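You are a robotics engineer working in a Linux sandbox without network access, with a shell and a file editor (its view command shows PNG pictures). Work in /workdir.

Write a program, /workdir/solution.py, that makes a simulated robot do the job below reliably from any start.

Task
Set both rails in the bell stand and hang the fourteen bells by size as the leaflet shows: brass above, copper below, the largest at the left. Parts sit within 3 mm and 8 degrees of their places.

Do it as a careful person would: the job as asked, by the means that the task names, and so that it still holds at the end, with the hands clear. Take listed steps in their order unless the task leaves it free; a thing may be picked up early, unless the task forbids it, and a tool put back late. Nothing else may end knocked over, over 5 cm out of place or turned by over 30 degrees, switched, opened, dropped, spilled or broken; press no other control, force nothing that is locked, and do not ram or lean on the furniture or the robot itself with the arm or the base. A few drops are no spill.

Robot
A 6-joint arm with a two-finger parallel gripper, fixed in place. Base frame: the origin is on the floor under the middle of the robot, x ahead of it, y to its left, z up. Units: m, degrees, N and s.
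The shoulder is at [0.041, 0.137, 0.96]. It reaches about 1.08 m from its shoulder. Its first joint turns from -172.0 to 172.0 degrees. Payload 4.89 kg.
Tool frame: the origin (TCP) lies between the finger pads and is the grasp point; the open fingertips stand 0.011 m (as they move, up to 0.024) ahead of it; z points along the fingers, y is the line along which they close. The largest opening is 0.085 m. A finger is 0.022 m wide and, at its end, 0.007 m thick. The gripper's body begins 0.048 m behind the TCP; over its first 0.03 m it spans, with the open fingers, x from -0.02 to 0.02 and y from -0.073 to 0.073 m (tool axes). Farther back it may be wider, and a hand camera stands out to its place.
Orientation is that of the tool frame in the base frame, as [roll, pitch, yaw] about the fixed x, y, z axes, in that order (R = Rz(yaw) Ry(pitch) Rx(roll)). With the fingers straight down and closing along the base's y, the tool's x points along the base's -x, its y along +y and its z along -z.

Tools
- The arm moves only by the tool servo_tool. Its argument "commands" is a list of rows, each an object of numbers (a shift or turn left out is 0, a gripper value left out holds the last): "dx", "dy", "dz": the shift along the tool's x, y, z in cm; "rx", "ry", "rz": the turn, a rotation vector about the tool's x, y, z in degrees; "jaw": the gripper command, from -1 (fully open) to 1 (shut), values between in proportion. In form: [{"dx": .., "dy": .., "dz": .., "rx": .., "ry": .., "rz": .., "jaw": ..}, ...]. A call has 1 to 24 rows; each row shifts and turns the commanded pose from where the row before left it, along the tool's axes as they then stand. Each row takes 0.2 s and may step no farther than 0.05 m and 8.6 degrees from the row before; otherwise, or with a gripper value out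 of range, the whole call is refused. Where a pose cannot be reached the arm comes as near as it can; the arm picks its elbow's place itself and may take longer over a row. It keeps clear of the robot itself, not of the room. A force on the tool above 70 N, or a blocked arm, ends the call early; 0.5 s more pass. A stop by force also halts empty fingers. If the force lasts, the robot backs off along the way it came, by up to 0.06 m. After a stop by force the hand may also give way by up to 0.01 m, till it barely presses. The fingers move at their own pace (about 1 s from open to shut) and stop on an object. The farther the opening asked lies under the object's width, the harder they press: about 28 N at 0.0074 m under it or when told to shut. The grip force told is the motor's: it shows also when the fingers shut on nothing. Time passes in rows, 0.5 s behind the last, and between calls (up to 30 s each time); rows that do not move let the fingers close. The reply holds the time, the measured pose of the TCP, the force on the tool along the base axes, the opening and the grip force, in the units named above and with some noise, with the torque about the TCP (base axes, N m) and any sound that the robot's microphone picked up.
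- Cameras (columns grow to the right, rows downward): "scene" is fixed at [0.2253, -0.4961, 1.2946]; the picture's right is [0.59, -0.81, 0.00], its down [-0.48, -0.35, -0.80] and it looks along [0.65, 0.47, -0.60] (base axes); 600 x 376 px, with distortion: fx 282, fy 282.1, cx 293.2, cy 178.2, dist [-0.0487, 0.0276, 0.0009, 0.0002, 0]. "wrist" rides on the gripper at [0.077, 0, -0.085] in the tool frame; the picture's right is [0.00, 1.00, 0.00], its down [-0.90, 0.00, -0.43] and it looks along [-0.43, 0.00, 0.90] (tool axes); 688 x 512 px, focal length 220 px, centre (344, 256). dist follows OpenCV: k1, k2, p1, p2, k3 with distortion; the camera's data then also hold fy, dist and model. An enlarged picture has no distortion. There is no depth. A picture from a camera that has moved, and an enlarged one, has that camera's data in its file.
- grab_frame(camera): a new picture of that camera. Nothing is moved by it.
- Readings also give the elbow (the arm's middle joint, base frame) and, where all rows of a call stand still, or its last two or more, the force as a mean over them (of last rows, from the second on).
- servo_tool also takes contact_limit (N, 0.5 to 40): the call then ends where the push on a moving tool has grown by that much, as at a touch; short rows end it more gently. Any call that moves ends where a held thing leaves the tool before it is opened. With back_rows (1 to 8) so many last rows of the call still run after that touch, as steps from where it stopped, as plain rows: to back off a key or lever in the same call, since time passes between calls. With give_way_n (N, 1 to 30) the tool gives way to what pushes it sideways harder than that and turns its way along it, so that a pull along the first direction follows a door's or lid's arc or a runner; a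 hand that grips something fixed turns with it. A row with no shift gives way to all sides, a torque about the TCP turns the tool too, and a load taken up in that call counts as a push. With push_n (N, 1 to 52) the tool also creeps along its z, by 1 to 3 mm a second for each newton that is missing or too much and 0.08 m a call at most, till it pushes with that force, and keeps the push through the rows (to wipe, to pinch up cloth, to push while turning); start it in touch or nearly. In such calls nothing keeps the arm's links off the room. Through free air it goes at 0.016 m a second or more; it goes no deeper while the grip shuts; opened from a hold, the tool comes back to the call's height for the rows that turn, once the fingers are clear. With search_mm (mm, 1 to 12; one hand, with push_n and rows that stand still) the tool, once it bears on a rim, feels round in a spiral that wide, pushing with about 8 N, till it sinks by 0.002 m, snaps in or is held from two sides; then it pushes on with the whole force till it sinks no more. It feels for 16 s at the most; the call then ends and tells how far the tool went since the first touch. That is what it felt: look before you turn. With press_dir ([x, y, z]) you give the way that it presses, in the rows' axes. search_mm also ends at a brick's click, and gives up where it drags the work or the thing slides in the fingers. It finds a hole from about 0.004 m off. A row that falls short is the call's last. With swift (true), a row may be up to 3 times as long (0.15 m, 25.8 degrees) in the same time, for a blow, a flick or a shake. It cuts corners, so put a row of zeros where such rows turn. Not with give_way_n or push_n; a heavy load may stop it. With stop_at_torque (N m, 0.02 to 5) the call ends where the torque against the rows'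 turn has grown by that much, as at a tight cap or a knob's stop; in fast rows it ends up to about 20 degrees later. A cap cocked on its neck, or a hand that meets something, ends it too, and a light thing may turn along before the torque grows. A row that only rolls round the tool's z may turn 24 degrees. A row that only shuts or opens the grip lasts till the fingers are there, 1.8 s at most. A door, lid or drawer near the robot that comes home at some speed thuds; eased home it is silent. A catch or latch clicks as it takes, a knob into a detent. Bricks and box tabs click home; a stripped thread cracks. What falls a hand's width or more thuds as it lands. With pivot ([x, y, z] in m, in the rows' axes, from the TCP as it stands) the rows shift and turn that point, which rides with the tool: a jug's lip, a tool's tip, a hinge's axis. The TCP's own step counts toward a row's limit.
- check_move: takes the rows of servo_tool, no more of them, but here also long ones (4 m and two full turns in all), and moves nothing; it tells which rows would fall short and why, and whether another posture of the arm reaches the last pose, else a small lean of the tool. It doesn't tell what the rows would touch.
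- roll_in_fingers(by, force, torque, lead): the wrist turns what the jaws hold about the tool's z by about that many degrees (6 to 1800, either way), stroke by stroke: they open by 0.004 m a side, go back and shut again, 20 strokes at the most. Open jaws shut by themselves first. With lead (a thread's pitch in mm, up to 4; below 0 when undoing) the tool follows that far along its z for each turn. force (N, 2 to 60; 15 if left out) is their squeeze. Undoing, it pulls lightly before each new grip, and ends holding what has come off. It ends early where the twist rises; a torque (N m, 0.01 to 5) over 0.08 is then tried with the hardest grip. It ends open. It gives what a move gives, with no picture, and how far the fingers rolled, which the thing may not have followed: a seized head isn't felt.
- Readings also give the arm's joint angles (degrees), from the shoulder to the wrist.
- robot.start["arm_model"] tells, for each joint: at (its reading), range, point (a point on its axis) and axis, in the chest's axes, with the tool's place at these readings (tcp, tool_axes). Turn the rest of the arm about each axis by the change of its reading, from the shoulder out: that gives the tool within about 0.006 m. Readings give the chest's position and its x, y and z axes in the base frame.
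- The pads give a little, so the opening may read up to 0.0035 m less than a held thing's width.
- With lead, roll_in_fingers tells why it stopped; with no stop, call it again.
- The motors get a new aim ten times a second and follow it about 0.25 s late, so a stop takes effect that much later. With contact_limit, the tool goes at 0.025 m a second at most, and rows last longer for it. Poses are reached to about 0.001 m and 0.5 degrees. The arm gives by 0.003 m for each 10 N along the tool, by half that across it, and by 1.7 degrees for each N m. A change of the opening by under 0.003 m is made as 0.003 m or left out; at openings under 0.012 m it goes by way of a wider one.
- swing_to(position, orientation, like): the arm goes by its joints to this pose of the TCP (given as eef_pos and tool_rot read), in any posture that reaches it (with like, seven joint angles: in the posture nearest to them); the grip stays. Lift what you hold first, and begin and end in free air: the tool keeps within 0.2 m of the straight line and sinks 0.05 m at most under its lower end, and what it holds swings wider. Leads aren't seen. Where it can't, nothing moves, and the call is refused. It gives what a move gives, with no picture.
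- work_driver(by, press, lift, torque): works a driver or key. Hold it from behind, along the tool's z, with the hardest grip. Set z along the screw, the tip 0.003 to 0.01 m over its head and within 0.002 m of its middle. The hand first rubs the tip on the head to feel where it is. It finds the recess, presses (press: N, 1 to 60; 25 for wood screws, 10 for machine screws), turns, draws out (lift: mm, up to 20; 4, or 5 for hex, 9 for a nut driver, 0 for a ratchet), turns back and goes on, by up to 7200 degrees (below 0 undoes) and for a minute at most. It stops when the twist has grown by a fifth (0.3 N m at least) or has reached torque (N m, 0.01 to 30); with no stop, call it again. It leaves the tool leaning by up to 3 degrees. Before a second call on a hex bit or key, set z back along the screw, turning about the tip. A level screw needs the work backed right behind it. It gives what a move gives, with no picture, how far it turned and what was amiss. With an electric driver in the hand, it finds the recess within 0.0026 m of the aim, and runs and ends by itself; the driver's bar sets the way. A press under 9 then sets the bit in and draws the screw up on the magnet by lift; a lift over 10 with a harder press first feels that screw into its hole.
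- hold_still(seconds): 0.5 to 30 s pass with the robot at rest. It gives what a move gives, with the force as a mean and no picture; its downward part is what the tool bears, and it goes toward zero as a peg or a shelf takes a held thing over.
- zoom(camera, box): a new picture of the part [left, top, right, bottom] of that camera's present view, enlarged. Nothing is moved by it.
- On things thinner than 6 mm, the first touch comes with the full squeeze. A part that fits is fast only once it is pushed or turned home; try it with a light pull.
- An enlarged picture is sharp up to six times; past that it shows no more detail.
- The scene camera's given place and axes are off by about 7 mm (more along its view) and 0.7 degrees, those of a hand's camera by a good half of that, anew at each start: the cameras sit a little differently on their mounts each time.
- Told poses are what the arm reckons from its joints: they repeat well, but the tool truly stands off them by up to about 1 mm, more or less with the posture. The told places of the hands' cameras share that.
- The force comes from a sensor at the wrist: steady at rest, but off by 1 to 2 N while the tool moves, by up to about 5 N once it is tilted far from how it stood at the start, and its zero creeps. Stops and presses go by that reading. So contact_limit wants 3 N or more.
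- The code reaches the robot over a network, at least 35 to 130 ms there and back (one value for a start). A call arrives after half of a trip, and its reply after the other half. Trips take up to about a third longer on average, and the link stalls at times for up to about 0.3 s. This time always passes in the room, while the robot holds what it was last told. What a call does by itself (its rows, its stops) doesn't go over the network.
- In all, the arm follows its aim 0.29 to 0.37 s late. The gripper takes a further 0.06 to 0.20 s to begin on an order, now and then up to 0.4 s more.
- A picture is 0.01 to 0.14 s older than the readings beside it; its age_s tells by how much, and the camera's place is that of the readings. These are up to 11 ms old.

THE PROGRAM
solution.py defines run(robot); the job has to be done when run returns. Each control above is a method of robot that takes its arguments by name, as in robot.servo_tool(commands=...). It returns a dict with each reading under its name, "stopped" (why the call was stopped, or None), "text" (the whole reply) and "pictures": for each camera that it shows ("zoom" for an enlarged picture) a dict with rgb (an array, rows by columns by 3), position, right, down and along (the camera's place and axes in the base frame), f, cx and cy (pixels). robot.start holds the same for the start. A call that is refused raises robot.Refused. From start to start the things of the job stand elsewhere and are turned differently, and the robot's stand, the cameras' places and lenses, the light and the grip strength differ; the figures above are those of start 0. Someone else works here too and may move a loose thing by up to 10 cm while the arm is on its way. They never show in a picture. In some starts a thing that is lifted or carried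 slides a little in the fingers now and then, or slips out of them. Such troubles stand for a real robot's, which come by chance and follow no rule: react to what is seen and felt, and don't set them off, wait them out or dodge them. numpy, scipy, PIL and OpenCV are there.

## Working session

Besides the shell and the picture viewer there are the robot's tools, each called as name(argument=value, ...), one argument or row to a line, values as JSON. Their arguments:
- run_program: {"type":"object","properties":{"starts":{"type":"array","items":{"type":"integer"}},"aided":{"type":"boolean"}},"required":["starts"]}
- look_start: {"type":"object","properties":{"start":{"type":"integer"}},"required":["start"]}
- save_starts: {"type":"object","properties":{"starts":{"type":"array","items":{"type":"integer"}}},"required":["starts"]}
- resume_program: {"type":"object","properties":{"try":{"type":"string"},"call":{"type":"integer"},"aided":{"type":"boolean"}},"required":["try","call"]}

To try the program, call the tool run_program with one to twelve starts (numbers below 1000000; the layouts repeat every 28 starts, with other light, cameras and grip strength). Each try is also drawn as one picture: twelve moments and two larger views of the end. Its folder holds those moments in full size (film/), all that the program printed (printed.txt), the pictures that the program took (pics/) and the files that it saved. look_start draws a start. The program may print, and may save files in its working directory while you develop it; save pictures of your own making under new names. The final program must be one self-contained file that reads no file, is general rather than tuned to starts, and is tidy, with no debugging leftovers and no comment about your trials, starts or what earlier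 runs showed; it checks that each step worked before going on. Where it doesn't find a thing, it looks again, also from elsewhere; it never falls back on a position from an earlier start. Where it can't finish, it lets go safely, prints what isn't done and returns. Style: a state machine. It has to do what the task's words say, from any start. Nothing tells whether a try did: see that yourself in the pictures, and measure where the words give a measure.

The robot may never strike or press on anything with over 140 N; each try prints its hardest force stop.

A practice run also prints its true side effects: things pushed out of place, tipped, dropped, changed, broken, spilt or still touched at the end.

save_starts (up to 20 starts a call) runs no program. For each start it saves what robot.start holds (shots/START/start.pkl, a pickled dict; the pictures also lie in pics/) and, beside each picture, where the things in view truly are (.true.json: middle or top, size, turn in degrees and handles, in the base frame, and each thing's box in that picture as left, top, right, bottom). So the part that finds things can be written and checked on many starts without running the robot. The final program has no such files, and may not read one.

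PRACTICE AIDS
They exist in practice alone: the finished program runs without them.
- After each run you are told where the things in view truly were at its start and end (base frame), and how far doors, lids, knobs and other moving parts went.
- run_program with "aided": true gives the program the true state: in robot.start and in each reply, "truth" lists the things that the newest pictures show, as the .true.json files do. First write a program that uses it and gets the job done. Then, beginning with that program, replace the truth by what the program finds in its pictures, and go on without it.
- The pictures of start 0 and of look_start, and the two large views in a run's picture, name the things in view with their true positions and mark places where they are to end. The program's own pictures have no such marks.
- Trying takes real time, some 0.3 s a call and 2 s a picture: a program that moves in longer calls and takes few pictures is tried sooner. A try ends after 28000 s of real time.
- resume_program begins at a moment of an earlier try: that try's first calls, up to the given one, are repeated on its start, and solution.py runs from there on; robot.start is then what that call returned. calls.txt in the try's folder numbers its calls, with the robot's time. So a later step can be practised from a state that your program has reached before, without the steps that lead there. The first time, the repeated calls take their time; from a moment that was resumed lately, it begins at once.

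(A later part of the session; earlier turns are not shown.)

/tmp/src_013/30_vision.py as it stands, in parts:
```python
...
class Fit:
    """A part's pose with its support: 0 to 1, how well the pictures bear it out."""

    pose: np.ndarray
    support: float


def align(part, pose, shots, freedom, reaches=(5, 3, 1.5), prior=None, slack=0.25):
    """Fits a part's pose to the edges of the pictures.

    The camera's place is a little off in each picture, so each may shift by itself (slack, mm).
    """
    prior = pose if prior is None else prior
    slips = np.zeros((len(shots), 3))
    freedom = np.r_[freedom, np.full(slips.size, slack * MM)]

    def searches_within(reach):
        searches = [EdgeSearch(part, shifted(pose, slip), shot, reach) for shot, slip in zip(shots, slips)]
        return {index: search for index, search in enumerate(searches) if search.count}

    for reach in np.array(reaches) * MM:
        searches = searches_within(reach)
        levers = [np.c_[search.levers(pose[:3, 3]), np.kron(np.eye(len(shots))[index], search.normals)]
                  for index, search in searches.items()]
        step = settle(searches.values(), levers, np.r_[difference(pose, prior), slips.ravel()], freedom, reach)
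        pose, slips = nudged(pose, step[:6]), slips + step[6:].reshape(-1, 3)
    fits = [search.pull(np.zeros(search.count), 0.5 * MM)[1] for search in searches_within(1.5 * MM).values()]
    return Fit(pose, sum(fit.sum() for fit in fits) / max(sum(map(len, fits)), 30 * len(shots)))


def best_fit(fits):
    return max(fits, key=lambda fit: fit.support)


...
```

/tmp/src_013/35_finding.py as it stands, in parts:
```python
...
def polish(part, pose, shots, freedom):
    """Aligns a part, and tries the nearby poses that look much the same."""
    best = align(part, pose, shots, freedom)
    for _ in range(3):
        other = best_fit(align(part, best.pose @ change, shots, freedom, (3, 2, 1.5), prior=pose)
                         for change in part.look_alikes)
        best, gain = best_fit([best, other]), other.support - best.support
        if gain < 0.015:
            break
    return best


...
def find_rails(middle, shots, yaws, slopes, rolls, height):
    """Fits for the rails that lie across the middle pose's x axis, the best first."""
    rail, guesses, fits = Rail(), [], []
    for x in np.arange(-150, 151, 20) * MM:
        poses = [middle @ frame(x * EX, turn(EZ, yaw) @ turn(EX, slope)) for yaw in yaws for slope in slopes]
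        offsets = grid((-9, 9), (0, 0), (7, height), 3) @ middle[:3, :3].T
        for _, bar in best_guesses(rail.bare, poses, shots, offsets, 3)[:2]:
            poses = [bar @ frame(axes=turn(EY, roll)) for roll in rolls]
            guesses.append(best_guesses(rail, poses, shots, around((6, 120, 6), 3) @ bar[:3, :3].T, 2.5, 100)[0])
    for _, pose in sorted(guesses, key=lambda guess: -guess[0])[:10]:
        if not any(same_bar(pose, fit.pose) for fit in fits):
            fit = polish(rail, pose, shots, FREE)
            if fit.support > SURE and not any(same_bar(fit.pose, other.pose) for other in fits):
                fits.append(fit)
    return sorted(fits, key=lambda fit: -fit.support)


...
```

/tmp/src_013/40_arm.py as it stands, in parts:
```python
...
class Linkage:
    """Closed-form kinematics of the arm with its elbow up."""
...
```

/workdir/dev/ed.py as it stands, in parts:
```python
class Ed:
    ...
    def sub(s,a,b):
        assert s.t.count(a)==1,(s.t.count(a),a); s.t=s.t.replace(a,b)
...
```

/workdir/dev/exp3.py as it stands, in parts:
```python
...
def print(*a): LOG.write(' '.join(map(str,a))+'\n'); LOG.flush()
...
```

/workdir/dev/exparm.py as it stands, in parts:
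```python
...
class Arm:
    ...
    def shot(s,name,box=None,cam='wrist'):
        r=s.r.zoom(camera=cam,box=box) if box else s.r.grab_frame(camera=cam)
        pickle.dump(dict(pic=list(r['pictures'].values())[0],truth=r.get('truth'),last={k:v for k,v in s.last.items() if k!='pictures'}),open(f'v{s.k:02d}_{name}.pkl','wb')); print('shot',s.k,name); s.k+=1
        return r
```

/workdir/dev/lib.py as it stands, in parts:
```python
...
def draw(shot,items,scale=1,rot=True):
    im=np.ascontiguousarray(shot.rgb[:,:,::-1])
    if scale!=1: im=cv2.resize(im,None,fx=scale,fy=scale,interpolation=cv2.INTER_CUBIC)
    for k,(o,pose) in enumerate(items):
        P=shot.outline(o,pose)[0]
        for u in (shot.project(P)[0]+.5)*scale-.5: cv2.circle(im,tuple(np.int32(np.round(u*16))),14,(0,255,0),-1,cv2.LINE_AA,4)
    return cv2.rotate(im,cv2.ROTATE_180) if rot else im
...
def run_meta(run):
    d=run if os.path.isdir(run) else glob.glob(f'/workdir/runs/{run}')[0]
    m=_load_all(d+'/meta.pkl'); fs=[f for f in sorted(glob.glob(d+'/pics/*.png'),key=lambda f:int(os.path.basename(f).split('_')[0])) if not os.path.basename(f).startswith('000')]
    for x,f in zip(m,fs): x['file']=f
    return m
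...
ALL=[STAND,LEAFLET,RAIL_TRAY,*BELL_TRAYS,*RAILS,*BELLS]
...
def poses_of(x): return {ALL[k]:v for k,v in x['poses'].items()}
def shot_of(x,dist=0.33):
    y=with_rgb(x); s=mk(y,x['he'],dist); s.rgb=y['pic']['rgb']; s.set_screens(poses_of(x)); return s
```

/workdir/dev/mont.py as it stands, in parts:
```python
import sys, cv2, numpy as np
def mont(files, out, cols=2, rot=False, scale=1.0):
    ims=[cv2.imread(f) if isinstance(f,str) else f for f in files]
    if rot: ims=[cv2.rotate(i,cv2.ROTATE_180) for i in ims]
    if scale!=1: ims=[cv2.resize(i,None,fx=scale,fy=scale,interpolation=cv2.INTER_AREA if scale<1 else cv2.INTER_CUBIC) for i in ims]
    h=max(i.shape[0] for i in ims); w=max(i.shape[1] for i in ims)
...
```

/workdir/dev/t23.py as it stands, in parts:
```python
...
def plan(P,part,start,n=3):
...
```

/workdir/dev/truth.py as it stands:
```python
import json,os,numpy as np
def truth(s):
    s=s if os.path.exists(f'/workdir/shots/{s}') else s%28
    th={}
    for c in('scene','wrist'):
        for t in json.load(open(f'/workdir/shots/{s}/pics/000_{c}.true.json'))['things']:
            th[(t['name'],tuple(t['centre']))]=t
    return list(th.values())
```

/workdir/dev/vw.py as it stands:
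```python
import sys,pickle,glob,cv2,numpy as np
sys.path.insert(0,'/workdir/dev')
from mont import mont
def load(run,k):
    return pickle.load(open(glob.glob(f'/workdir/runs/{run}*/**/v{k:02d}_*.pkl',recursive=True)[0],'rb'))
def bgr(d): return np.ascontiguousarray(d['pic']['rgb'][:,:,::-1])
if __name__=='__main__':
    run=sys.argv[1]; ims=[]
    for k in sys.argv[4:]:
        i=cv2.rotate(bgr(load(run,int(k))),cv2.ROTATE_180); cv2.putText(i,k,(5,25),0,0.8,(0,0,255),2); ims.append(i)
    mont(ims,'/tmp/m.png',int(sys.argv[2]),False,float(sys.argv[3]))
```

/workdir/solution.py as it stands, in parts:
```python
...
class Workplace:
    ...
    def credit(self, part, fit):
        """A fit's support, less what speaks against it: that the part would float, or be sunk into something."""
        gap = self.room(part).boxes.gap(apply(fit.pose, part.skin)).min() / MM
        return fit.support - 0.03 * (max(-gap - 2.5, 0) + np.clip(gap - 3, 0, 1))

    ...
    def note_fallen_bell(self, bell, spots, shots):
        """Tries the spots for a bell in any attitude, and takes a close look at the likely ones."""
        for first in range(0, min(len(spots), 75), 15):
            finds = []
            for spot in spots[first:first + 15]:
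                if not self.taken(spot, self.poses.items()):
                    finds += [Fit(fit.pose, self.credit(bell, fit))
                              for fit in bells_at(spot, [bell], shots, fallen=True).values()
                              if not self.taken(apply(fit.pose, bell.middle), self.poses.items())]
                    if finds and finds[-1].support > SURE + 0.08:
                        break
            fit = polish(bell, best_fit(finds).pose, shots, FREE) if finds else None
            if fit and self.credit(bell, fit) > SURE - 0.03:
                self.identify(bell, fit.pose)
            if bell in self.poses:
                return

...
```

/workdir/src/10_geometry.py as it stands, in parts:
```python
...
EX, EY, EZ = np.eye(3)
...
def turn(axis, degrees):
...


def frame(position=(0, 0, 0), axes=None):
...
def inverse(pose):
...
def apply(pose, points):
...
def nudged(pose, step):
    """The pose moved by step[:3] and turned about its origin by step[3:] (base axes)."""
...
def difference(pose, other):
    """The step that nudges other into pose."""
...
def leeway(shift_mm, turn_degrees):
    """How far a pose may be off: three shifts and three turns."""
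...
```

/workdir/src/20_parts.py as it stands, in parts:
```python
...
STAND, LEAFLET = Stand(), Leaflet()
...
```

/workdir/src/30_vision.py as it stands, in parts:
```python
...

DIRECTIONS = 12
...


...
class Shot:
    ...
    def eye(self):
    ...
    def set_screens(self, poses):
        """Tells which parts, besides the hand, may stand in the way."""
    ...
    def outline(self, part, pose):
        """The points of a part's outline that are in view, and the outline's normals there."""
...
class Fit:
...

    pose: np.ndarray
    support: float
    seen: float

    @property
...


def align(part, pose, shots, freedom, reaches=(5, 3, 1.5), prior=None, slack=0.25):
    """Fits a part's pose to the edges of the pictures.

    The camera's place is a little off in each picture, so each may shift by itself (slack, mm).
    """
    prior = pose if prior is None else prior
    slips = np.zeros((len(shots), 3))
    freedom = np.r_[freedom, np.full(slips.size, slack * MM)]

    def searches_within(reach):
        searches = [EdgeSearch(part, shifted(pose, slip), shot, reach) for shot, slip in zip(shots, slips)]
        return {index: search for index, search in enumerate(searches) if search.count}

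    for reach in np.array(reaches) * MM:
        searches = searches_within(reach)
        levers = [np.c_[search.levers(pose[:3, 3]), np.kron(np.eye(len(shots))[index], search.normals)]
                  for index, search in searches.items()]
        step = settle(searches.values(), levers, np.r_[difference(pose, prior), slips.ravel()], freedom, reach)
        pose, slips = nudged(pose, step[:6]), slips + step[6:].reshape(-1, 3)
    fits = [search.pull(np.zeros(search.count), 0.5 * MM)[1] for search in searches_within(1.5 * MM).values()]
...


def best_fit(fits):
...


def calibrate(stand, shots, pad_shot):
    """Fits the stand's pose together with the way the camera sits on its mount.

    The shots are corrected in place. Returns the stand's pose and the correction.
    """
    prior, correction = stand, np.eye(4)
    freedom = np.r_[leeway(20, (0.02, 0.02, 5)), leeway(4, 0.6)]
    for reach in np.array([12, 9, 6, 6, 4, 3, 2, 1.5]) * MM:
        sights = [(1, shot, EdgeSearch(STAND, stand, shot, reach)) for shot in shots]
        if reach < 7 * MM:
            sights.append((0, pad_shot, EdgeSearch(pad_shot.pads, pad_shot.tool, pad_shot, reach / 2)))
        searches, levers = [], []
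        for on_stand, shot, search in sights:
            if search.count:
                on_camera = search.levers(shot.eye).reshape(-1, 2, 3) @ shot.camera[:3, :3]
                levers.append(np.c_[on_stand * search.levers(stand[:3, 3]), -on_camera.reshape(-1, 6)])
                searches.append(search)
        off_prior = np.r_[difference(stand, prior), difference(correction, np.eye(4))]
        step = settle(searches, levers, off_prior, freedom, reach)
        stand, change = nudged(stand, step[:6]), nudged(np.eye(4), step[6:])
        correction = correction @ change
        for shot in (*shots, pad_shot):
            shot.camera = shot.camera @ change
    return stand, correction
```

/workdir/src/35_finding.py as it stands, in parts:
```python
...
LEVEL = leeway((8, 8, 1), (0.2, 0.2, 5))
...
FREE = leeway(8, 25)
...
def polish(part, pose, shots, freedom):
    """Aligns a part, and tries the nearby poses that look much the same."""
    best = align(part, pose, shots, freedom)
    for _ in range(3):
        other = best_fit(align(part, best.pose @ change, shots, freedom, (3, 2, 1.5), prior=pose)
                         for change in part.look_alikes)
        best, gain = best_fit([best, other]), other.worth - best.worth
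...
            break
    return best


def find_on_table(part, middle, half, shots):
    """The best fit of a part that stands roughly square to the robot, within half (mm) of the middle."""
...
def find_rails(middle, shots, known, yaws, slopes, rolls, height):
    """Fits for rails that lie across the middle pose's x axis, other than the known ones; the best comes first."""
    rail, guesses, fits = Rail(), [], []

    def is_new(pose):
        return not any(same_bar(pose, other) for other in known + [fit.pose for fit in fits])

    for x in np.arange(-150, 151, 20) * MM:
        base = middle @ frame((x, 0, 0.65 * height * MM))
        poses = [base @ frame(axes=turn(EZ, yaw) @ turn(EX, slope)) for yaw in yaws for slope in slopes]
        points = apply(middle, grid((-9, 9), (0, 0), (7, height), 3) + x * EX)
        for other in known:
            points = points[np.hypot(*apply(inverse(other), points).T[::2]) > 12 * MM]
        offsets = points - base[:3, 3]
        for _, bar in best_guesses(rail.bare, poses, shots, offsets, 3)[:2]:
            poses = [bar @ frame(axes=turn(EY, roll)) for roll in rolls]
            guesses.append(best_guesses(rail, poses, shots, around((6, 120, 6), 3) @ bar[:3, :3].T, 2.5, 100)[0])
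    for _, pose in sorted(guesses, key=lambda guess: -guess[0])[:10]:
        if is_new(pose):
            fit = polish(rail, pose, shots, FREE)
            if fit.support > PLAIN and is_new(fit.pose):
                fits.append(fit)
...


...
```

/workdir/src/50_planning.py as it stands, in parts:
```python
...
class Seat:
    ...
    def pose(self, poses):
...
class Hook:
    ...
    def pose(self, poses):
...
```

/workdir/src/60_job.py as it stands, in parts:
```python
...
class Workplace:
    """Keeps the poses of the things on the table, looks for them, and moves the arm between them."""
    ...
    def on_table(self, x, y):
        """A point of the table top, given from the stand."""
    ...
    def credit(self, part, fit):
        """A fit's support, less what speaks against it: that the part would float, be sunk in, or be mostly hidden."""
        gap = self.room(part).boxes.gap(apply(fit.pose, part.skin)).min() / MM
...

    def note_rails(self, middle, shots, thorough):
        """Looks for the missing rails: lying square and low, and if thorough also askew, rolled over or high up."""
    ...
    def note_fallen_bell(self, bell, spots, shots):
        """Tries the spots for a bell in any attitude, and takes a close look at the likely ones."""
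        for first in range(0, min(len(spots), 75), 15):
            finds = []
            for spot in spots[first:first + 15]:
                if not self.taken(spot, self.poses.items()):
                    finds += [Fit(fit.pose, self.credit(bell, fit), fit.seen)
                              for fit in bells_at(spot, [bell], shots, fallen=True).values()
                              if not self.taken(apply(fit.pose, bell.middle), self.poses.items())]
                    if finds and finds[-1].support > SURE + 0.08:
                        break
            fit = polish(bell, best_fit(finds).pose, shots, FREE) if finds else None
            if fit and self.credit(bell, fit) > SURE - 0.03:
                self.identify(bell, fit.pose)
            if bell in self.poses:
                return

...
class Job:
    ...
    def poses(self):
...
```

View /tmp/v.png

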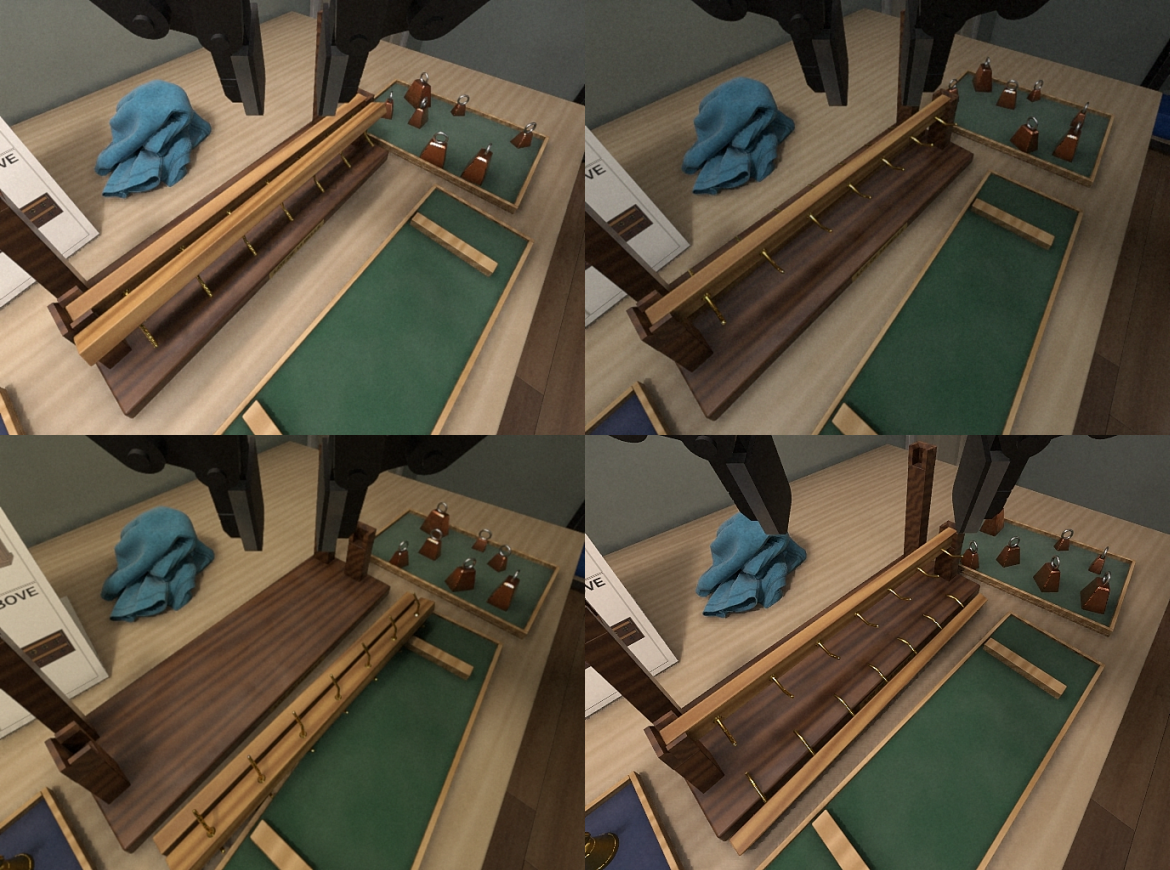

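```bash
cd /workdir && PYTHONPATH=dev python - <<'E'
from ed import Ed
with Ed('src/30_vision.py') as e:
    e.sub('''    """A part's pose with its support: 0 to 1, how well the pictures bear it out."""

    pose: np.ndarray
    support: float
''','''    """A part's pose, how well the pictures bear it out (0 to 1), and the share of its outline that they show."""

    pose: np.ndarray
    support: float
    seen: float

    @property
    def worth(self):
        """What counts between rival poses: one that is mostly hidden explains little."""
        return (self.support - CHANCE) * (self.seen if self.support > CHANCE else 1)
''')
    e.sub('''DIRECTIONS = 12
''','''DIRECTIONS = 12
CHANCE = 0.25       # the support that an outline finds anywhere
''')
    e.sub('''    return Fit(pose, sum(fit.sum() for fit in fits) / max(sum(map(len, fits)), 30 * len(shots)))
''','''    count, whole = sum(map(len, fits)), sum(len(part.outline(apply(inverse(pose), shot.eye))[0]) for shot in shots)
    return Fit(pose, sum(fit.sum() for fit in fits) / max(count, 30 * len(shots)), count / max(whole, 1))
''')
    e.sub("return max(fits, key=lambda fit: fit.support)","return max(fits, key=lambda fit: fit.worth)")
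with Ed('src/35_finding.py') as e:
    e.sub("other.support - best.support\n        if gain < 0.015:","other.worth - best.worth\n        if gain < 0.012:")
    e.sub("return sorted(fits, key=lambda fit: -fit.support)","return sorted(fits, key=lambda fit: -fit.worth)")
with Ed('src/60_job.py') as e:
    e.sub("Fit(fit.pose, self.credit(bell, fit))","Fit(fit.pose, self.credit(bell, fit), fit.seen)")
    e.sub('''less what speaks against it: that the part would float, or be sunk into something."""''','''less what speaks against it: that the part would float, be sunk in, or be mostly hidden."""''')
    e.sub("return fit.support - 0.03 * (max(-gap - 2.5, 0) + np.clip(gap - 3, 0, 1))","return fit.support - 0.03 * (max(-gap - 2.5, 0) + np.clip(gap - 3, 0, 1)) - 0.5 * max(0.5 - fit.seen, 0)")
E
cat > dev/t25.py <<'E'
__name__='x'
exec(open('/workdir/dev/t23.py').read())
from multiprocessing import Pool
class A: pass
def one(a):
    r,c=a; st=int(r.split('start')[1])%28
    m=[x for x in run_meta(r) if x['call']>=c and x['tag']=='SEARCH'][:3]; shots=[shot_of(x,0.38) for x in m]
    a=A(); a.linkage=Linkage(pickle.load(open(f'/workdir/shots/{st}/start.pkl','rb')))
    w=Workplace(a); w.poses=poses_of(m[-1]); part=ALL[m[-1]['part']]; t=time.time(); seen=[]
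    global polish
    old=polish
    def polish(*a):
        f=old(*a); seen.append((round(float(f.support),2),round(f.seen,2),apply(f.pose,[-.0175,0,0]).round(3)[[0,2]].tolist(),round(Rotation.from_matrix(f.pose[:3,:3]).as_euler('yxz',degrees=True)[0]))); return f
    w.note_rails(w.on_table(-0.1,0),shots,True); polish=old
    print(r,c,'%.0fs'%(time.time()-t),[(t['centre'],t['tilt']) for t in m[-1]['truth'] if t['name']=='hook rail'])
    if part in w.poses:
        P=w.poses[part]; print('  ',apply(P,[-.0175,0,0]),Rotation.from_matrix(P[:3,:3]).as_euler('yxz',degrees=True).round()); plan(w.poses,part,st,1)
    else: print('   none',sorted(seen,reverse=True)[:4])
    sys.stdout.flush()
for a in sys.argv[1:]:
    if os.fork()==0: one((a.split(':')[0],int(a.split(':')[1]))); os._exit(0)
for a in sys.argv[1:]: os.wait()
E
nproc; OMP_NUM_THREADS=1 python dev/t25.py 014_start1:97 014_start2:67 014_start9:90 014_start9:48 014_start25:135 014_start5:46 014_start25:62
```

```text
2
014_start5 46 14s [([0.716, -0.019, 0.769], 0), ([0.832, -0.012, 0.756], 11)]
   [ 0.8328 -0.0129  0.7562] [9. 0. 0.]
   cost 3.0 final True w 58.6 at [-22.6  28.  -14.2] rot [  0. -20.   0.] gap 0.8 lean 11 rest 2.0 t 0.3
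  total 0.3
014_start9 48 15s [([0.567, -0.057, 0.769], 0), ([0.674, -0.054, 0.756], 13)]
   [ 0.6774 -0.0556  0.7554] [10. -1. -2.]
   cost 5.5 final True w 58.6 at [-27.  28. -11.] rot [0. 0. 0.] gap 2.2 lean 10 rest 3.0 t 0.5
  total 0.5
014_start25 135 15s [([0.755, 0.051, 0.784], 90), ([0.903, 0.041, 0.836], 0)]
   [0.7538 0.0512 0.7823] [85. -0.  1.]
   cost 3.8 final True w 58.6 at [-17.   28.  -10.4] rot [  0. -50.   0.] gap 21.3 lean 35 rest 0.0 t 0.1
  total 0.1
014_start25 62 16s [([0.717, 0.053, 0.769], 0), ([0.818, 0.049, 0.756], 13)]
   [0.8174 0.0492 0.7556] [11. -0. -1.]
   cost 2.0 final True w 15.8 at [  0. -28.  -2.] rot [ 0.  0. 90.] gap 1.1 lean 11 rest 2.2 t 0.1
  total 0.1
014_start1 97 31s [([0.745, -0.019, 0.827], 65), ([0.766, -0.024, 0.836], 2)]
   [ 0.7459 -0.0191  0.8263] [-67.  -0.  -1.]
   cost 0.0 final True w 15.8 at [ 0. 28. -7.] rot [ 0.  0. 90.] gap 13.1 lean 67 rest 0.2 t 0.1
  total 0.1
014_start2 67 67s [([0.83, -0.102, 0.771], 180), ([0.759, -0.098, 0.836], 0)]
   none [(0.62, 0.58, [0.76, 0.838], 1), (0.57, 0.44, [0.862, 0.748], -134), (0.48, 0.54, [0.85, 0.759], -128), (0.43, 0.43, [0.831, 0.781], 46)]
014_start9 90 70s [([0.668, -0.054, 0.782], 104), ([0.672, -0.054, 0.758], 2)]
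   none [(0.57, 0.94, [0.677, 0.754], -110), (0.57, 0.94, [0.677, 0.754], -110), (0.57, 0.27, [0.862, 0.736], -116), (0.57, 0.11, [0.839, 0.746], -13)]
```

```bash
cd /workdir && python - <<'E'
exec(open('/workdir/dev/lib.py').read())
ims=[]
for r,c in (('014_start9',41),('014_start9',56),('014_start25',138),('014_start25',140)):
    x=[x for x in run_meta(r) if x['call']>=c][0]; ims.append(draw(shot_of(x),[]))
mont(ims,'/tmp/v.png',2,False,0.85)
E
```

```text
(no output)
```

View /tmp/v.png

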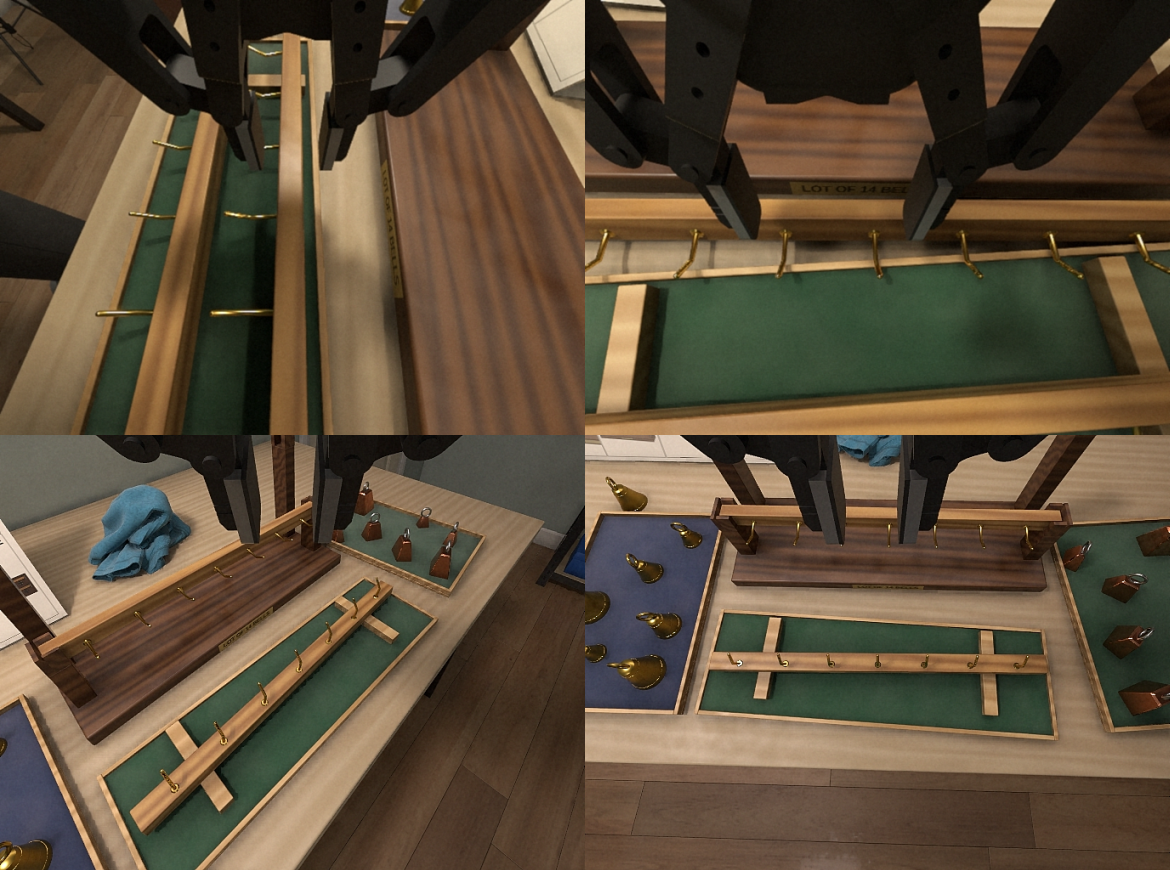

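```bash
cd /workdir && python - <<'E'
exec(open('/workdir/dev/lib.py').read())
ims=[]
for r,c,bx in (('014_start9',41,(150,140,420,400)),('014_start9',56,(200,190,470,370))):
    x=[x for x in run_meta(r) if x['call']>=c][0]; s=shot_of(x); P=poses_of(x); part=ALL[x['part']]
    pose=poses_of([y for y in run_meta(r) if y['call']<c+9 and part in poses_of(y)][-1])[part] if 0 else None
    t=min([t for t in x['truth'] if t['name']=='hook rail'],key=lambda t:-t['centre'][0])
    R=turn(EZ,t['yaw']+90)@turn(EY,t['tilt']); pose=frame(np.array(t['centre'])+R@[.0175,0,0],R)
    f=align(part,pose,[s],FREE,(5,4,3,2,1.5,1)); print(f.support,f.seen,difference(f.pose,pose)*[1e3,1e3,1e3,57,57,57],t['size'],t['yaw'],x['he']*[1e3,1e3,1e3,57,57,57])
    im=draw(s,[(part,f.pose)],2.2); ims.append(im[int(bx[1]*2.2):int(bx[3]*2.2),int(bx[0]*2.2):int(bx[2]*2.2)])
H=max(i.shape[0] for i in ims); cv2.imwrite('/tmp/v.png',np.hstack([np.pad(i,((0,H-i.shape[0]),(0,0),(0,0))) for i in ims]))
E
grep -n "find_rails\|find_stand" runs/014_start9/log.txt | head -8 | cut -c1-150; grep -n "find_rails 142" runs/014_start25/log.txt | head -5 | cut -c1-150
```

```text
0.7166395085127044 0.429042904290429 [ 0.7424  0.5068  2.2401 -0.523  -2.6151 -0.0015] [0.41, 0.051, 0.022] -88.0 [-1.6985  1.3278  0.2293  0.1493 -0.553  -0.0171]
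0.7085832088891681 0.7927631578947368 [ 1.5429  0.012   0.1913 -0.5538 -1.5657 -0.4049] [0.41, 0.051, 0.022] -91.0 [-1.6985  1.3278  0.2293  0.1493 -0.553  -0.0171]
4:    find_stand 16 the stand sup 0.57 [-0.0 0.2 0.3 | 0.0 -0.0 -0.0] 
9:    polish find_rails 38 a rail sup 0.68 (0.5858 -0.0579 0.7691 | -1 0 2) ERR [ 1.3 -1.5  0.1] yaw -0 tilt 1/0
10:    polish find_rails 38 a rail sup 0.60 (0.6458 -0.0559 0.7694 | -1 -0 2) ERR [ 1.3 -1.4  0.3] yaw -0 tilt 1/0
11:    polish find_rails 38 a rail sup 0.60 (0.6459 -0.0559 0.7692 | -0 -0 2) ERR [ 1.4 -1.5  0.1] yaw -0 tilt 1/0
12:    polish find_rails 38 a rail sup 0.60 (0.6458 -0.0559 0.7693 | -1 -0 2) ERR [ 1.3 -1.4  0.2] yaw -0 tilt 1/0
40:    polish find_rails 53 a rail sup 0.59 (0.8637 -0.0586 0.7406 | -1 -26 -2) ERR [174.   -4.  -23.1] yaw -1 tilt 26/13
41:    polish find_rails 53 a rail sup 0.61 (0.6946 -0.0562 0.7524 | -1 10 -2) ERR [ 3.4 -1.6 -0.6] yaw -1 tilt 10/13
48:    polish find_rails 62 a rail sup 0.61 (0.6945 -0.0567 0.7528 | -1 10 -2) ERR [ 3.2 -2.2 -0.2] yaw -1 tilt 10/13
113:    polish find_rails 142 a rail sup 0.70 (0.7547 0.0515 0.7657 | -151 -90 152) ERR [ -0.2   0.5 -35.8] yaw -0 tilt 90/90
114:    polish find_rails 142 a rail sup 0.44 (0.7638 0.0544 0.7408 | -0 -15 1) ERR [ -8.2   3.1 -47.6] yaw -0 tilt 15/90
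115:    polish find_rails 142 a rail sup 0.39 (0.8567 0.0739 0.7712 | 179 -57 -178) ERR [-36.8  33.3 -79.6] yaw 1 tilt 123/0
116:    polish find_rails 142 a rail sup 0.71 (0.7550 0.0515 0.7655 | -175 -88 176) ERR [  0.7   0.5 -36. ] yaw -0 tilt 92/90
117:    polish find_rails 142 a rail sup 0.56 (0.8755 0.0548 0.7433 | 178 -59 -177) ERR [ -18.4   14.2 -107.6] yaw 1 tilt 121/0
```

View /tmp/v.png

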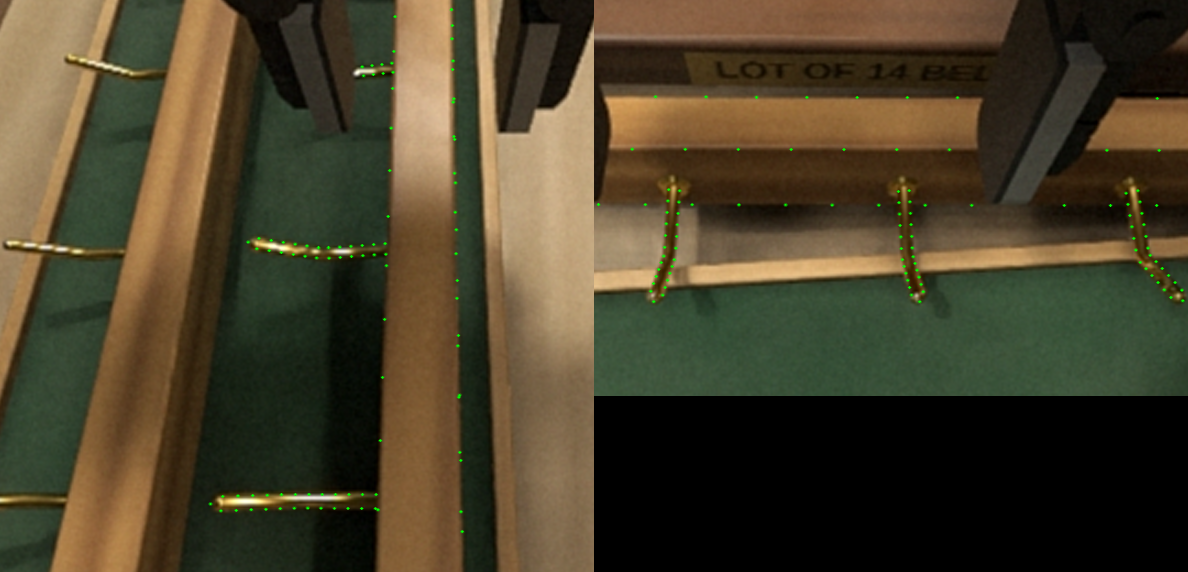

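```bash
cd /workdir && grep -h -o "find_stand [0-9]* the stand sup [0-9.]*" runs/01*/log.txt | awk '{printf "%s ",$6}'; echo; cat > dev/t26.py <<'E'
exec(open('/workdir/dev/lib.py').read())
S=np.array([1e3,1e3,1e3,57.3,57.3,57.3])
def load_cal(r):
    m=run_meta(r)[:8]; shots=[]
    for x in m[1:8]:
        x['he']=np.zeros(6); s=shot_of(x,0.34); shots.append(s)
    shots[-1].set_screens({})
    return m,shots[:6],shots[6]
if __name__=='__main__':
  for r in sys.argv[1:]:
    m,shots,pads=load_cal(r); st=poses_of(m[1])[STAND]
    rough=find_on_table(STAND,st[:3,3],(60,60),shots); stand=rough.pose; tot=np.eye(4)
    T=[t for t in m[1]['truth'] if t['name']=='bell stand'][0]
    print(r,'rough',rough.support,stand[:3,3],T['centre'])
    for k in range(3):
        stand,c=calibrate(stand,shots,pads); tot=tot@c
        print('  ',(difference(tot,np.eye(4))*S).round(2),stand[:3,3],'%.2f'%align(STAND,stand,shots,LEVEL).support,[round(float(align(STAND,stand,[s],leeway(.01,.01),(1.5,)).support),2) for s in shots],'pads %.2f'%align(pads.pads,pads.tool,[pads],leeway(.01,.01),(1,),slack=0.01).support)
E
python dev/t26.py 014_start9 013_start9 014_start3 014_start1
```

```text
0.65 0.70 0.69 0.66 0.64 0.63 0.65 0.68 0.64 0.70 0.68 0.69 0.57 0.65 0.66 0.63 0.64 0.70 0.68 0.68 0.65 0.66 0.65 0.68 0.57 
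014_start9 rough 0.3589773752878649 [ 0.79   -0.0493  0.7401] [0.789, -0.053, 0.845]
   [-2.35  2.69  0.17  0.4  -0.48 -0.  ] [ 0.7899 -0.0548  0.7406] 0.57 [0.49, 0.47, 0.57, 0.64, 0.68, 0.49] pads 0.56
   [-2.44  2.8   0.19  0.42 -0.48  0.  ] [ 0.7899 -0.0548  0.7406] 0.57 [0.48, 0.46, 0.57, 0.64, 0.68, 0.5] pads 0.55
   [-2.44  2.8   0.19  0.42 -0.48  0.  ] [ 0.7899 -0.0548  0.7406] 0.57 [0.48, 0.46, 0.57, 0.64, 0.68, 0.5] pads 0.54
013_start9 rough 0.3607112501585407 [ 0.7899 -0.0493  0.7401] [0.789, -0.053, 0.845]
   [-2.43  2.76  0.24  0.42 -0.47 -0.01] [ 0.7899 -0.0548  0.7407] 0.57 [0.51, 0.47, 0.57, 0.64, 0.68, 0.49] pads 0.54
   [-2.58  2.88  0.28  0.44 -0.46  0.  ] [ 0.7898 -0.0548  0.7406] 0.57 [0.52, 0.47, 0.58, 0.64, 0.68, 0.49] pads 0.52
   [-2.59  2.89  0.29  0.44 -0.46  0.  ] [ 0.7899 -0.0548  0.7406] 0.57 [0.52, 0.47, 0.58, 0.64, 0.69, 0.49] pads 0.53
014_start3 rough 0.42446120124407544 [ 0.7925 -0.0528  0.7394] [0.792, -0.052, 0.845]
   [ 1.05  1.25 -7.08 -0.02 -0.06 -0.03] [ 0.7916 -0.0519  0.7411] 0.67 [0.69, 0.62, 0.67, 0.69, 0.75, 0.65] pads 0.88
   [ 1.04  1.26 -7.1  -0.02 -0.06 -0.03] [ 0.7916 -0.0519  0.7411] 0.67 [0.69, 0.62, 0.67, 0.69, 0.75, 0.65] pads 0.88
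   [ 1.04  1.27 -7.1  -0.01 -0.06 -0.03] [ 0.7916 -0.0519  0.7411] 0.67 [0.69, 0.62, 0.67, 0.69, 0.75, 0.65] pads 0.88
014_start1 rough 0.5854092437891698 [ 0.7979 -0.0216  0.736 ] [0.799, -0.024, 0.845]
   [-1.5   2.47 -1.35 -0.06 -0.07 -0.17] [ 0.7989 -0.0237  0.7392] 0.66 [0.67, 0.59, 0.65, 0.68, 0.68, 0.64] pads 0.82
   [-1.49  2.48 -1.39 -0.06 -0.07 -0.18] [ 0.7989 -0.0238  0.7393] 0.66 [0.67, 0.59, 0.65, 0.68, 0.69, 0.64] pads 0.83
   [-1.48  2.48 -1.41 -0.07 -0.07 -0.18] [ 0.7989 -0.0238  0.7393] 0.66 [0.67, 0.6, 0.65, 0.68, 0.69, 0.64] pads 0.83
```

```bash
cd /workdir && cat > dev/t27.py <<'E'
__name__='x'
exec(open('/workdir/dev/t26.py').read())
print({os.path.basename(d[:-1]):(round(p['f']),p['cx'],p['cy'],'dist' in p) for d in sorted(glob.glob('/workdir/shots/*/')) for p in [pickle.load(open(d+'start.pkl','rb'))['pictures']['wrist']] if 'dist' in p or p['cx']!=344 or d.endswith('/9/')})
m,shots,pads=load_cal('014_start9'); cams=[s.camera.copy() for s in shots+[pads]]
print([(x['pic']['f'],x['pic']['cx'],'dist' in x['pic']) for x in m[1:8]])
rng=np.random.default_rng(0); out=[]
for k in range(12):
    c0=nudged(np.eye(4),rng.normal(size=6)*leeway(3,0.35))
    for s,c in zip(shots+[pads],cams): s.camera=c@c0
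    stand,c=calibrate(frame((0.789,-0.053,0.74),turn(EZ,-2)),shots,pads)
    out.append((round(float(align(STAND,stand,shots,LEVEL).support),3),(difference(c0@c,np.eye(4))*S).round(2).tolist(),stand[:3,3].round(4).tolist(),'pads %.2f'%align(pads.pads,pads.tool,[pads],leeway(.01,.01),(1,),slack=0.01).support))
for o in sorted(out,reverse=True)[:6]: print(o)
E
python dev/t27.py
```

```text
{'9': (220, 344.0, 256.0, False)}
[(502.0, 345.1, False), (499.8, 344.0, False), (406.0, 344.0, False), (404.5, 343.1, False), (499.8, 344.0, False), (499.8, 344.0, False), (624.7, 342.6, False)]
(0.578, [-2.06, 1.24, 1.29, 0.29, -0.42, -0.03], [0.79, -0.0534, 0.74], 'pads 0.51')
(0.578, [-2.12, 1.68, 0.88, 0.3, -0.44, -0.03], [0.7901, -0.0536, 0.7404], 'pads 0.51')
(0.578, [-2.15, 1.77, 0.8, 0.31, -0.44, -0.04], [0.7901, -0.0537, 0.7405], 'pads 0.52')
(0.578, [-2.22, 1.93, 0.78, 0.33, -0.44, -0.04], [0.7901, -0.0537, 0.7405], 'pads 0.51')
(0.577, [-2.24, 1.95, 0.85, 0.34, -0.43, -0.03], [0.7901, -0.0537, 0.7405], 'pads 0.51')
(0.577, [-2.28, 1.98, 0.91, 0.35, -0.42, -0.03], [0.7901, -0.0537, 0.7404], 'pads 0.49')
```

```bash
cd /workdir && cat > dev/t27.py <<'E'
__name__='x'
exec(open('/workdir/dev/t26.py').read())
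for r in sys.argv[1:]:
  m,shots,pads=load_cal(r); cams=[(s.camera.copy(),s.f) for s in shots+[pads]]
  T=[t for t in m[1]['truth'] if t['name']=='bell stand'][0]; print(r,T['centre'],T['size'])
  for k in (0.98,0.99,0.995,1,1.005,1.01,1.02):
    for s,(c,f) in zip(shots+[pads],cams): s.camera=c.copy(); s.f=f*k
    stand,c=calibrate(frame((*T['centre'][:2],0.74),turn(EZ,T['yaw']+90)),shots,pads)
    print('  ',k,round(float(align(STAND,stand,shots,LEVEL).support),3),(difference(c,np.eye(4))*S).round(2).tolist(),stand[:3,3].round(4).tolist(),'pads %.2f'%align(pads.pads,pads.tool,[pads],leeway(.01,.01),(1,),slack=0.01).support)
E
python dev/t27.py 014_start9 014_start3 014_start1
```

```text
014_start9 [0.789, -0.053, 0.845] [0.44, 0.144, 0.211]
   0.98 0.551 [-1.65, -0.28, 5.57, -0.1, -0.62, -0.01] [0.7898, -0.054, 0.7407] pads 0.53
   0.99 0.56 [-2.89, 2.7, 2.63, 0.3, -0.47, 0.0] [0.79, -0.0546, 0.7416] pads 0.53
   0.995 0.57 [-2.93, 2.88, 1.83, 0.41, -0.4, -0.01] [0.79, -0.0542, 0.7411] pads 0.53
   1 0.576 [-2.41, 2.22, 0.85, 0.38, -0.41, -0.03] [0.7901, -0.0538, 0.7405] pads 0.48
   1.005 0.571 [-2.08, 2.35, -1.07, 0.35, -0.47, -0.05] [0.7902, -0.0539, 0.7407] pads 0.74
   1.01 0.56 [-1.93, 2.57, -2.46, 0.39, -0.5, -0.04] [0.7902, -0.054, 0.7406] pads 0.87
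   1.02 0.54 [-1.86, 3.03, -4.35, 0.59, -0.51, -0.0] [0.7902, -0.0539, 0.7398] pads 0.88
014_start3 [0.792, -0.052, 0.845] [0.44, 0.144, 0.211]
   0.98 0.629 [2.24, 1.49, -1.17, -0.03, -0.28, -0.05] [0.7914, -0.0519, 0.7414] pads 0.45
   0.99 0.658 [1.21, 1.04, -4.47, -0.08, -0.12, -0.03] [0.7913, -0.052, 0.7414] pads 0.73
   0.995 0.669 [1.1, 1.16, -5.84, -0.04, -0.08, -0.03] [0.7913, -0.0519, 0.7413] pads 0.85
   1 0.676 [1.02, 1.38, -7.05, 0.02, -0.05, -0.03] [0.7914, -0.0518, 0.7411] pads 0.88
   1.005 0.674 [0.93, 1.56, -8.11, 0.09, -0.01, -0.01] [0.7915, -0.0516, 0.7407] pads 0.87
   1.01 0.663 [0.85, 1.89, -9.22, 0.18, 0.03, -0.01] [0.7915, -0.0515, 0.7404] pads 0.81
   1.02 0.636 [0.54, 2.81, -12.72, 0.27, 0.05, -0.01] [0.7915, -0.0517, 0.741] pads 0.42
014_start1 [0.799, -0.024, 0.845] [0.44, 0.144, 0.211]
   0.98 0.596 [-0.99, 0.76, 4.16, -0.4, -0.22, -0.22] [0.7992, -0.0243, 0.7393] pads 0.48
   0.99 0.636 [-1.41, 1.87, 1.22, -0.22, -0.13, -0.22] [0.7992, -0.0242, 0.7395] pads 0.58
   0.995 0.651 [-1.44, 2.11, -0.21, -0.18, -0.11, -0.22] [0.7992, -0.0241, 0.7395] pads 0.74
   1 0.656 [-1.43, 2.31, -1.56, -0.13, -0.1, -0.2] [0.7993, -0.0241, 0.7394] pads 0.86
   1.005 0.651 [-1.39, 2.52, -2.67, -0.06, -0.1, -0.19] [0.7993, -0.024, 0.7391] pads 0.88
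   1.01 0.635 [-1.41, 2.73, -3.63, 0.04, -0.08, -0.17] [0.7993, -0.0239, 0.7387] pads 0.87
   1.02 0.599 [-1.61, 3.44, -6.22, 0.18, -0.05, -0.16] [0.7993, -0.0239, 0.7386] pads 0.61
```

```bash
cd /workdir && cat > dev/t28.py <<'E'
__name__='x'
exec(open('/workdir/dev/t26.py').read())
for r in sys.argv[1:]:
  m,shots,pads=load_cal(r)
  T=[t for t in m[1]['truth'] if t['name']=='bell stand'][0]; true=frame((*T['centre'][:2],0.74),turn(EZ,T['yaw']+90))
  stand,c=calibrate(true,shots,pads); print(r,(difference(c,np.eye(4))*S).round(2))
  for x,s in zip(m[1:],shots):
    f=align(STAND,stand,[s],leeway(5,1),(4,3,2,1.5,1.5))
    print('   %.2f'%f.support,(difference(f.pose,stand)*S).round(2),x['last']['joint angles'],x['pic'].get('age_s'))
  f=align(STAND,stand,shots,leeway(5,1),(4,3,2,1.5,1.5)); print('   all %.2f'%f.support,(difference(f.pose,stand)*S).round(2))
E
python dev/t28.py 014_start9 014_start3
```

```text
014_start9 [-2.41  2.22  0.85  0.38 -0.41 -0.03]
   0.67 [-0.13  0.16  0.74 -0.28 -0.06 -0.09] [-4.1, 10.0, 0.0, 102.1, 135.9, 81.9, -17.8] 0.051
   0.60 [ 0.18  0.61  0.57 -0.03 -0.4  -0.03] [12.0, 24.9, 0.0, 76.5, 112.6, 106.4, 54.9] 0.042
   0.64 [ 0.39 -1.39 -0.51 -0.32 -0.22  0.08] [-14.8, 39.2, 0.0, 45.5, 79.9, 89.4, 7.3] 0.023
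   0.67 [-0.16 -0.59 -0.61 -0.4   0.1  -0.1 ] [-32.5, 4.7, 0.0, 115.4, 144.2, 63.8, -45.3] 0.051
   0.69 [ 0.54 -1.06 -0.9  -0.22  0.08 -0.08] [-33.0, 12.1, 0.0, 99.7, 135.7, 83.9, -12.8] 0.049
   0.61 [ 0.13 -1.02 -3.04 -0.49 -0.03  0.03] [-42.3, 27.5, 0.0, 70.6, 100.6, 69.9, -83.0] 0.03
   all 0.58 [ 0.2  -0.27  0.03 -0.16 -0.18 -0.01]
014_start3 [ 1.02  1.38 -7.05  0.02 -0.05 -0.03]
   0.69 [-0.09  0.28 -0.01 -0.05  0.06 -0.07] [-4.5, 8.9, 0.0, 103.7, 135.9, 81.9, -18.0] 0.024
   0.63 [-0.1   0.08  0.28 -0.05 -0.01 -0.  ] [12.1, 23.4, 0.0, 79.1, 114.0, 106.9, 55.1] 0.014
   0.68 [ 0.09 -0.3   0.37  0.01 -0.06  0.02] [-15.1, 40.2, 0.0, 44.4, 79.5, 88.9, 6.7] 0.038
   0.70 [-0.16  0.15  0.02 -0.06  0.04 -0.07] [-32.6, 5.3, 0.0, 114.9, 144.3, 63.9, -45.2] 0.018
   0.75 [ 0.06 -0.24  0.03  0.    0.03 -0.  ] [-32.2, 14.3, 0.0, 97.1, 135.4, 84.5, -12.4] 0.042
   0.66 [-0.08 -0.46  0.28  0.03 -0.09 -0.02] [-41.6, 29.8, 0.0, 67.4, 100.0, 69.8, -82.6] 0.032
   all 0.68 [-0.02 -0.03  0.03 -0.01 -0.   -0.  ]
```

```bash
cd /workdir && sed -i 's/freedom = np.r_\[leeway(20, (0.02, 0.02, 5)), leeway(4, 0.6)\]/freedom = np.r_[leeway(20, (0.3, 0.3, 5)), leeway(4, 0.6)]/' src/30_vision.py && cat > dev/t28.py <<'E'
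__name__='x'
exec(open('/workdir/dev/t26.py').read())
for r in sys.argv[1:]:
  m,shots,pads=load_cal(r)
  T=[t for t in m[1]['truth'] if t['name']=='bell stand'][0]; true=frame((*T['centre'][:2],0.74),turn(EZ,T['yaw']+90))
  stand,c=calibrate(find_on_table(STAND,true[:3,3],(60,60),shots).pose,shots,pads)
  print(r,(difference(c,np.eye(4))*S).round(2),(difference(stand,true)*S).round(2),'%.2f'%align(STAND,stand,shots,LEVEL).support,[round(float(align(STAND,stand,[s],leeway(.01,.01),(1.5,)).support),2) for s in shots],'pads %.2f'%align(pads.pads,pads.tool,[pads],leeway(.01,.01),(1,),slack=0.01).support)
E
python dev/t28.py 014_start{9,0,1,2,3,4,5,6,8,10,24,25}; grep "found" runs/014_start9/log.txt | cut -c1-120 | sed -n '1,20p'
```

```text
014_start9 [-1.96  1.03  1.03  0.18 -0.48 -0.01] [ 1.63 -0.98  0.07 -0.15 -0.26 -0.13] 0.58 [0.61, 0.56, 0.57, 0.63, 0.65, 0.49] pads 0.50
014_start0 [-0.97 -1.6   0.72  0.35  0.25 -0.39] [ 0.05 -0.26  0.42 -0.    0.04  0.01] 0.65 [0.66, 0.62, 0.65, 0.67, 0.71, 0.62] pads 0.86
014_start1 [-1.41  2.38 -1.57 -0.11 -0.1  -0.21] [ 0.16 -0.14 -0.61 -0.04  0.06  0.27] 0.66 [0.68, 0.61, 0.65, 0.68, 0.7, 0.65] pads 0.86
014_start2 [-1.76 -2.71  0.38  0.71  0.03  0.24] [ 0.32 -1.03  1.11 -0.03 -0.05 -0.2 ] 0.65 [0.69, 0.59, 0.65, 0.67, 0.7, 0.61] pads 0.87
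014_start3 [ 1.02  1.37 -7.05  0.01 -0.05 -0.03] [-0.57  0.2   1.07 -0.01 -0.01 -0.32] 0.68 [0.69, 0.62, 0.67, 0.7, 0.75, 0.65] pads 0.88
014_start4 [-2.59 -0.37  0.1  -0.05 -0.14 -0.12] [-0.07  0.75  1.32 -0.06 -0.02 -0.25] 0.65 [0.67, 0.62, 0.65, 0.68, 0.69, 0.63] pads 0.86
014_start5 [ 6.15  1.09 -0.86  0.12  0.03 -0.12] [-0.49 -0.9   0.86 -0.06  0.    0.02] 0.67 [0.69, 0.61, 0.66, 0.69, 0.73, 0.64] pads 0.85
014_start6 [-1.55 -3.95  0.32 -0.02  0.15 -0.04] [-0.26 -1.    0.86 -0.02  0.01 -0.01] 0.65 [0.66, 0.62, 0.65, 0.67, 0.72, 0.63] pads 0.87
014_start8 [ 4.44  0.6   6.54  0.01  0.23 -0.01] [-1.26  0.63  0.6   0.04  0.14 -0.08] 0.68 [0.73, 0.64, 0.67, 0.71, 0.73, 0.64] pads 0.88
014_start10 [ 2.59  5.21 -4.78 -0.07  0.31 -0.11] [-1.08 -0.12  0.31 -0.05  0.07 -0.22] 0.63 [0.67, 0.58, 0.6, 0.67, 0.7, 0.6] pads 0.81
014_start24 [ 4.49 -1.16  1.13  0.09  0.06 -0.01] [ 0.44 -0.5   0.55 -0.01  0.01  0.15] 0.70 [0.7, 0.66, 0.69, 0.72, 0.74, 0.67] pads 0.86
014_start25 [-2.92 -1.65 -0.9  -0.03  0.04  0.45] [-0.88  0.72  0.04 -0.08  0.03  0.  ] 0.69 [0.72, 0.64, 0.68, 0.72, 0.73, 0.66] pads 0.88
    found the stand (0.7906 -0.0545 0.7404 | -0 -0 -2) 
    found the leaflet (0.9445 0.3037 0.7412 | 0 -0 -9) 
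    found a bell tray (0.6595 -0.4227 0.7409 | -0 -0 -3) 
    found copper bell 1 (0.7257 -0.4850 0.8023 | -0 1 74) ERR [ 0.8 -1.3  1.5] yaw 1 tilt 1/0
    found copper bell 4 (0.7029 -0.4096 0.7901 | -0 1 85) ERR [ 1.  -1.8  1. ] yaw 0 tilt 1/0
    found copper bell 3 (0.6309 -0.3614 0.7932 | -0 0 141) ERR [ 1.  -2.4  0.2] yaw 1 tilt 0/0
    found copper bell 2 (0.5689 -0.3703 0.7956 | -1 -0 -3) ERR [ 2.  -1.5 -1.3] yaw -0 tilt 1/0
    found copper bell 6 (0.5980 -0.4513 0.7825 | -0 1 63) ERR [ 1.  -1.4  1.2] yaw 1 tilt 1/0
    found copper bell 5 (0.7332 -0.3462 0.7860 | 1 0 157) ERR [ 1.2 -2.4  0.8] yaw -1 tilt 1/0
    found a bell tray (0.6849 0.2898 0.7401 | -0 -0 -0) 
    found brass bell 1 (0.6607 0.3624 0.8032 | 0 -1 -10) ERR [2.  0.4 1.5] yaw 0 tilt 1/0
    found brass bell 2 (0.5913 0.2477 0.7997 | -0 -1 1) ERR [1.5 0.7 0.9] yaw 1 tilt 1/0
    found brass bell 3 (0.7926 0.3130 0.7965 | -1 -1 27) ERR [ 1.9 -0.   1.6] yaw 1 tilt 1/0
    found brass bell 4 (0.6824 0.2404 0.7925 | -1 0 86) ERR [1.7 0.2 1.5] yaw 0 tilt 1/0
    found brass bell 5 (0.7313 0.2923 0.7892 | -0 -1 -1) ERR [1.4 0.2 2.1] yaw -1 tilt 1/0
    found brass bell 6 (0.7862 0.2370 0.7855 | 0 -1 -0) ERR [1.4 0.  2.2] yaw -0 tilt 1/0
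    found brass bell 7 (0.5281 0.3153 0.7727 | -0 -0 60) ERR [ 2.1  0.3 -0.6] yaw -1 tilt 0/0
    found the rail tray (0.5988 -0.0576 0.7384 | -0 0 2) 
    found a rail (0.5858 -0.0579 0.7691 | -1 0 2) ERR [ 1.3 -1.5  0.1] yaw -0 tilt 1/0
    found a rail (0.6458 -0.0559 0.7694 | -1 -0 2) ERR [ 1.3 -1.4  0.3] yaw -0 tilt 1/0
```

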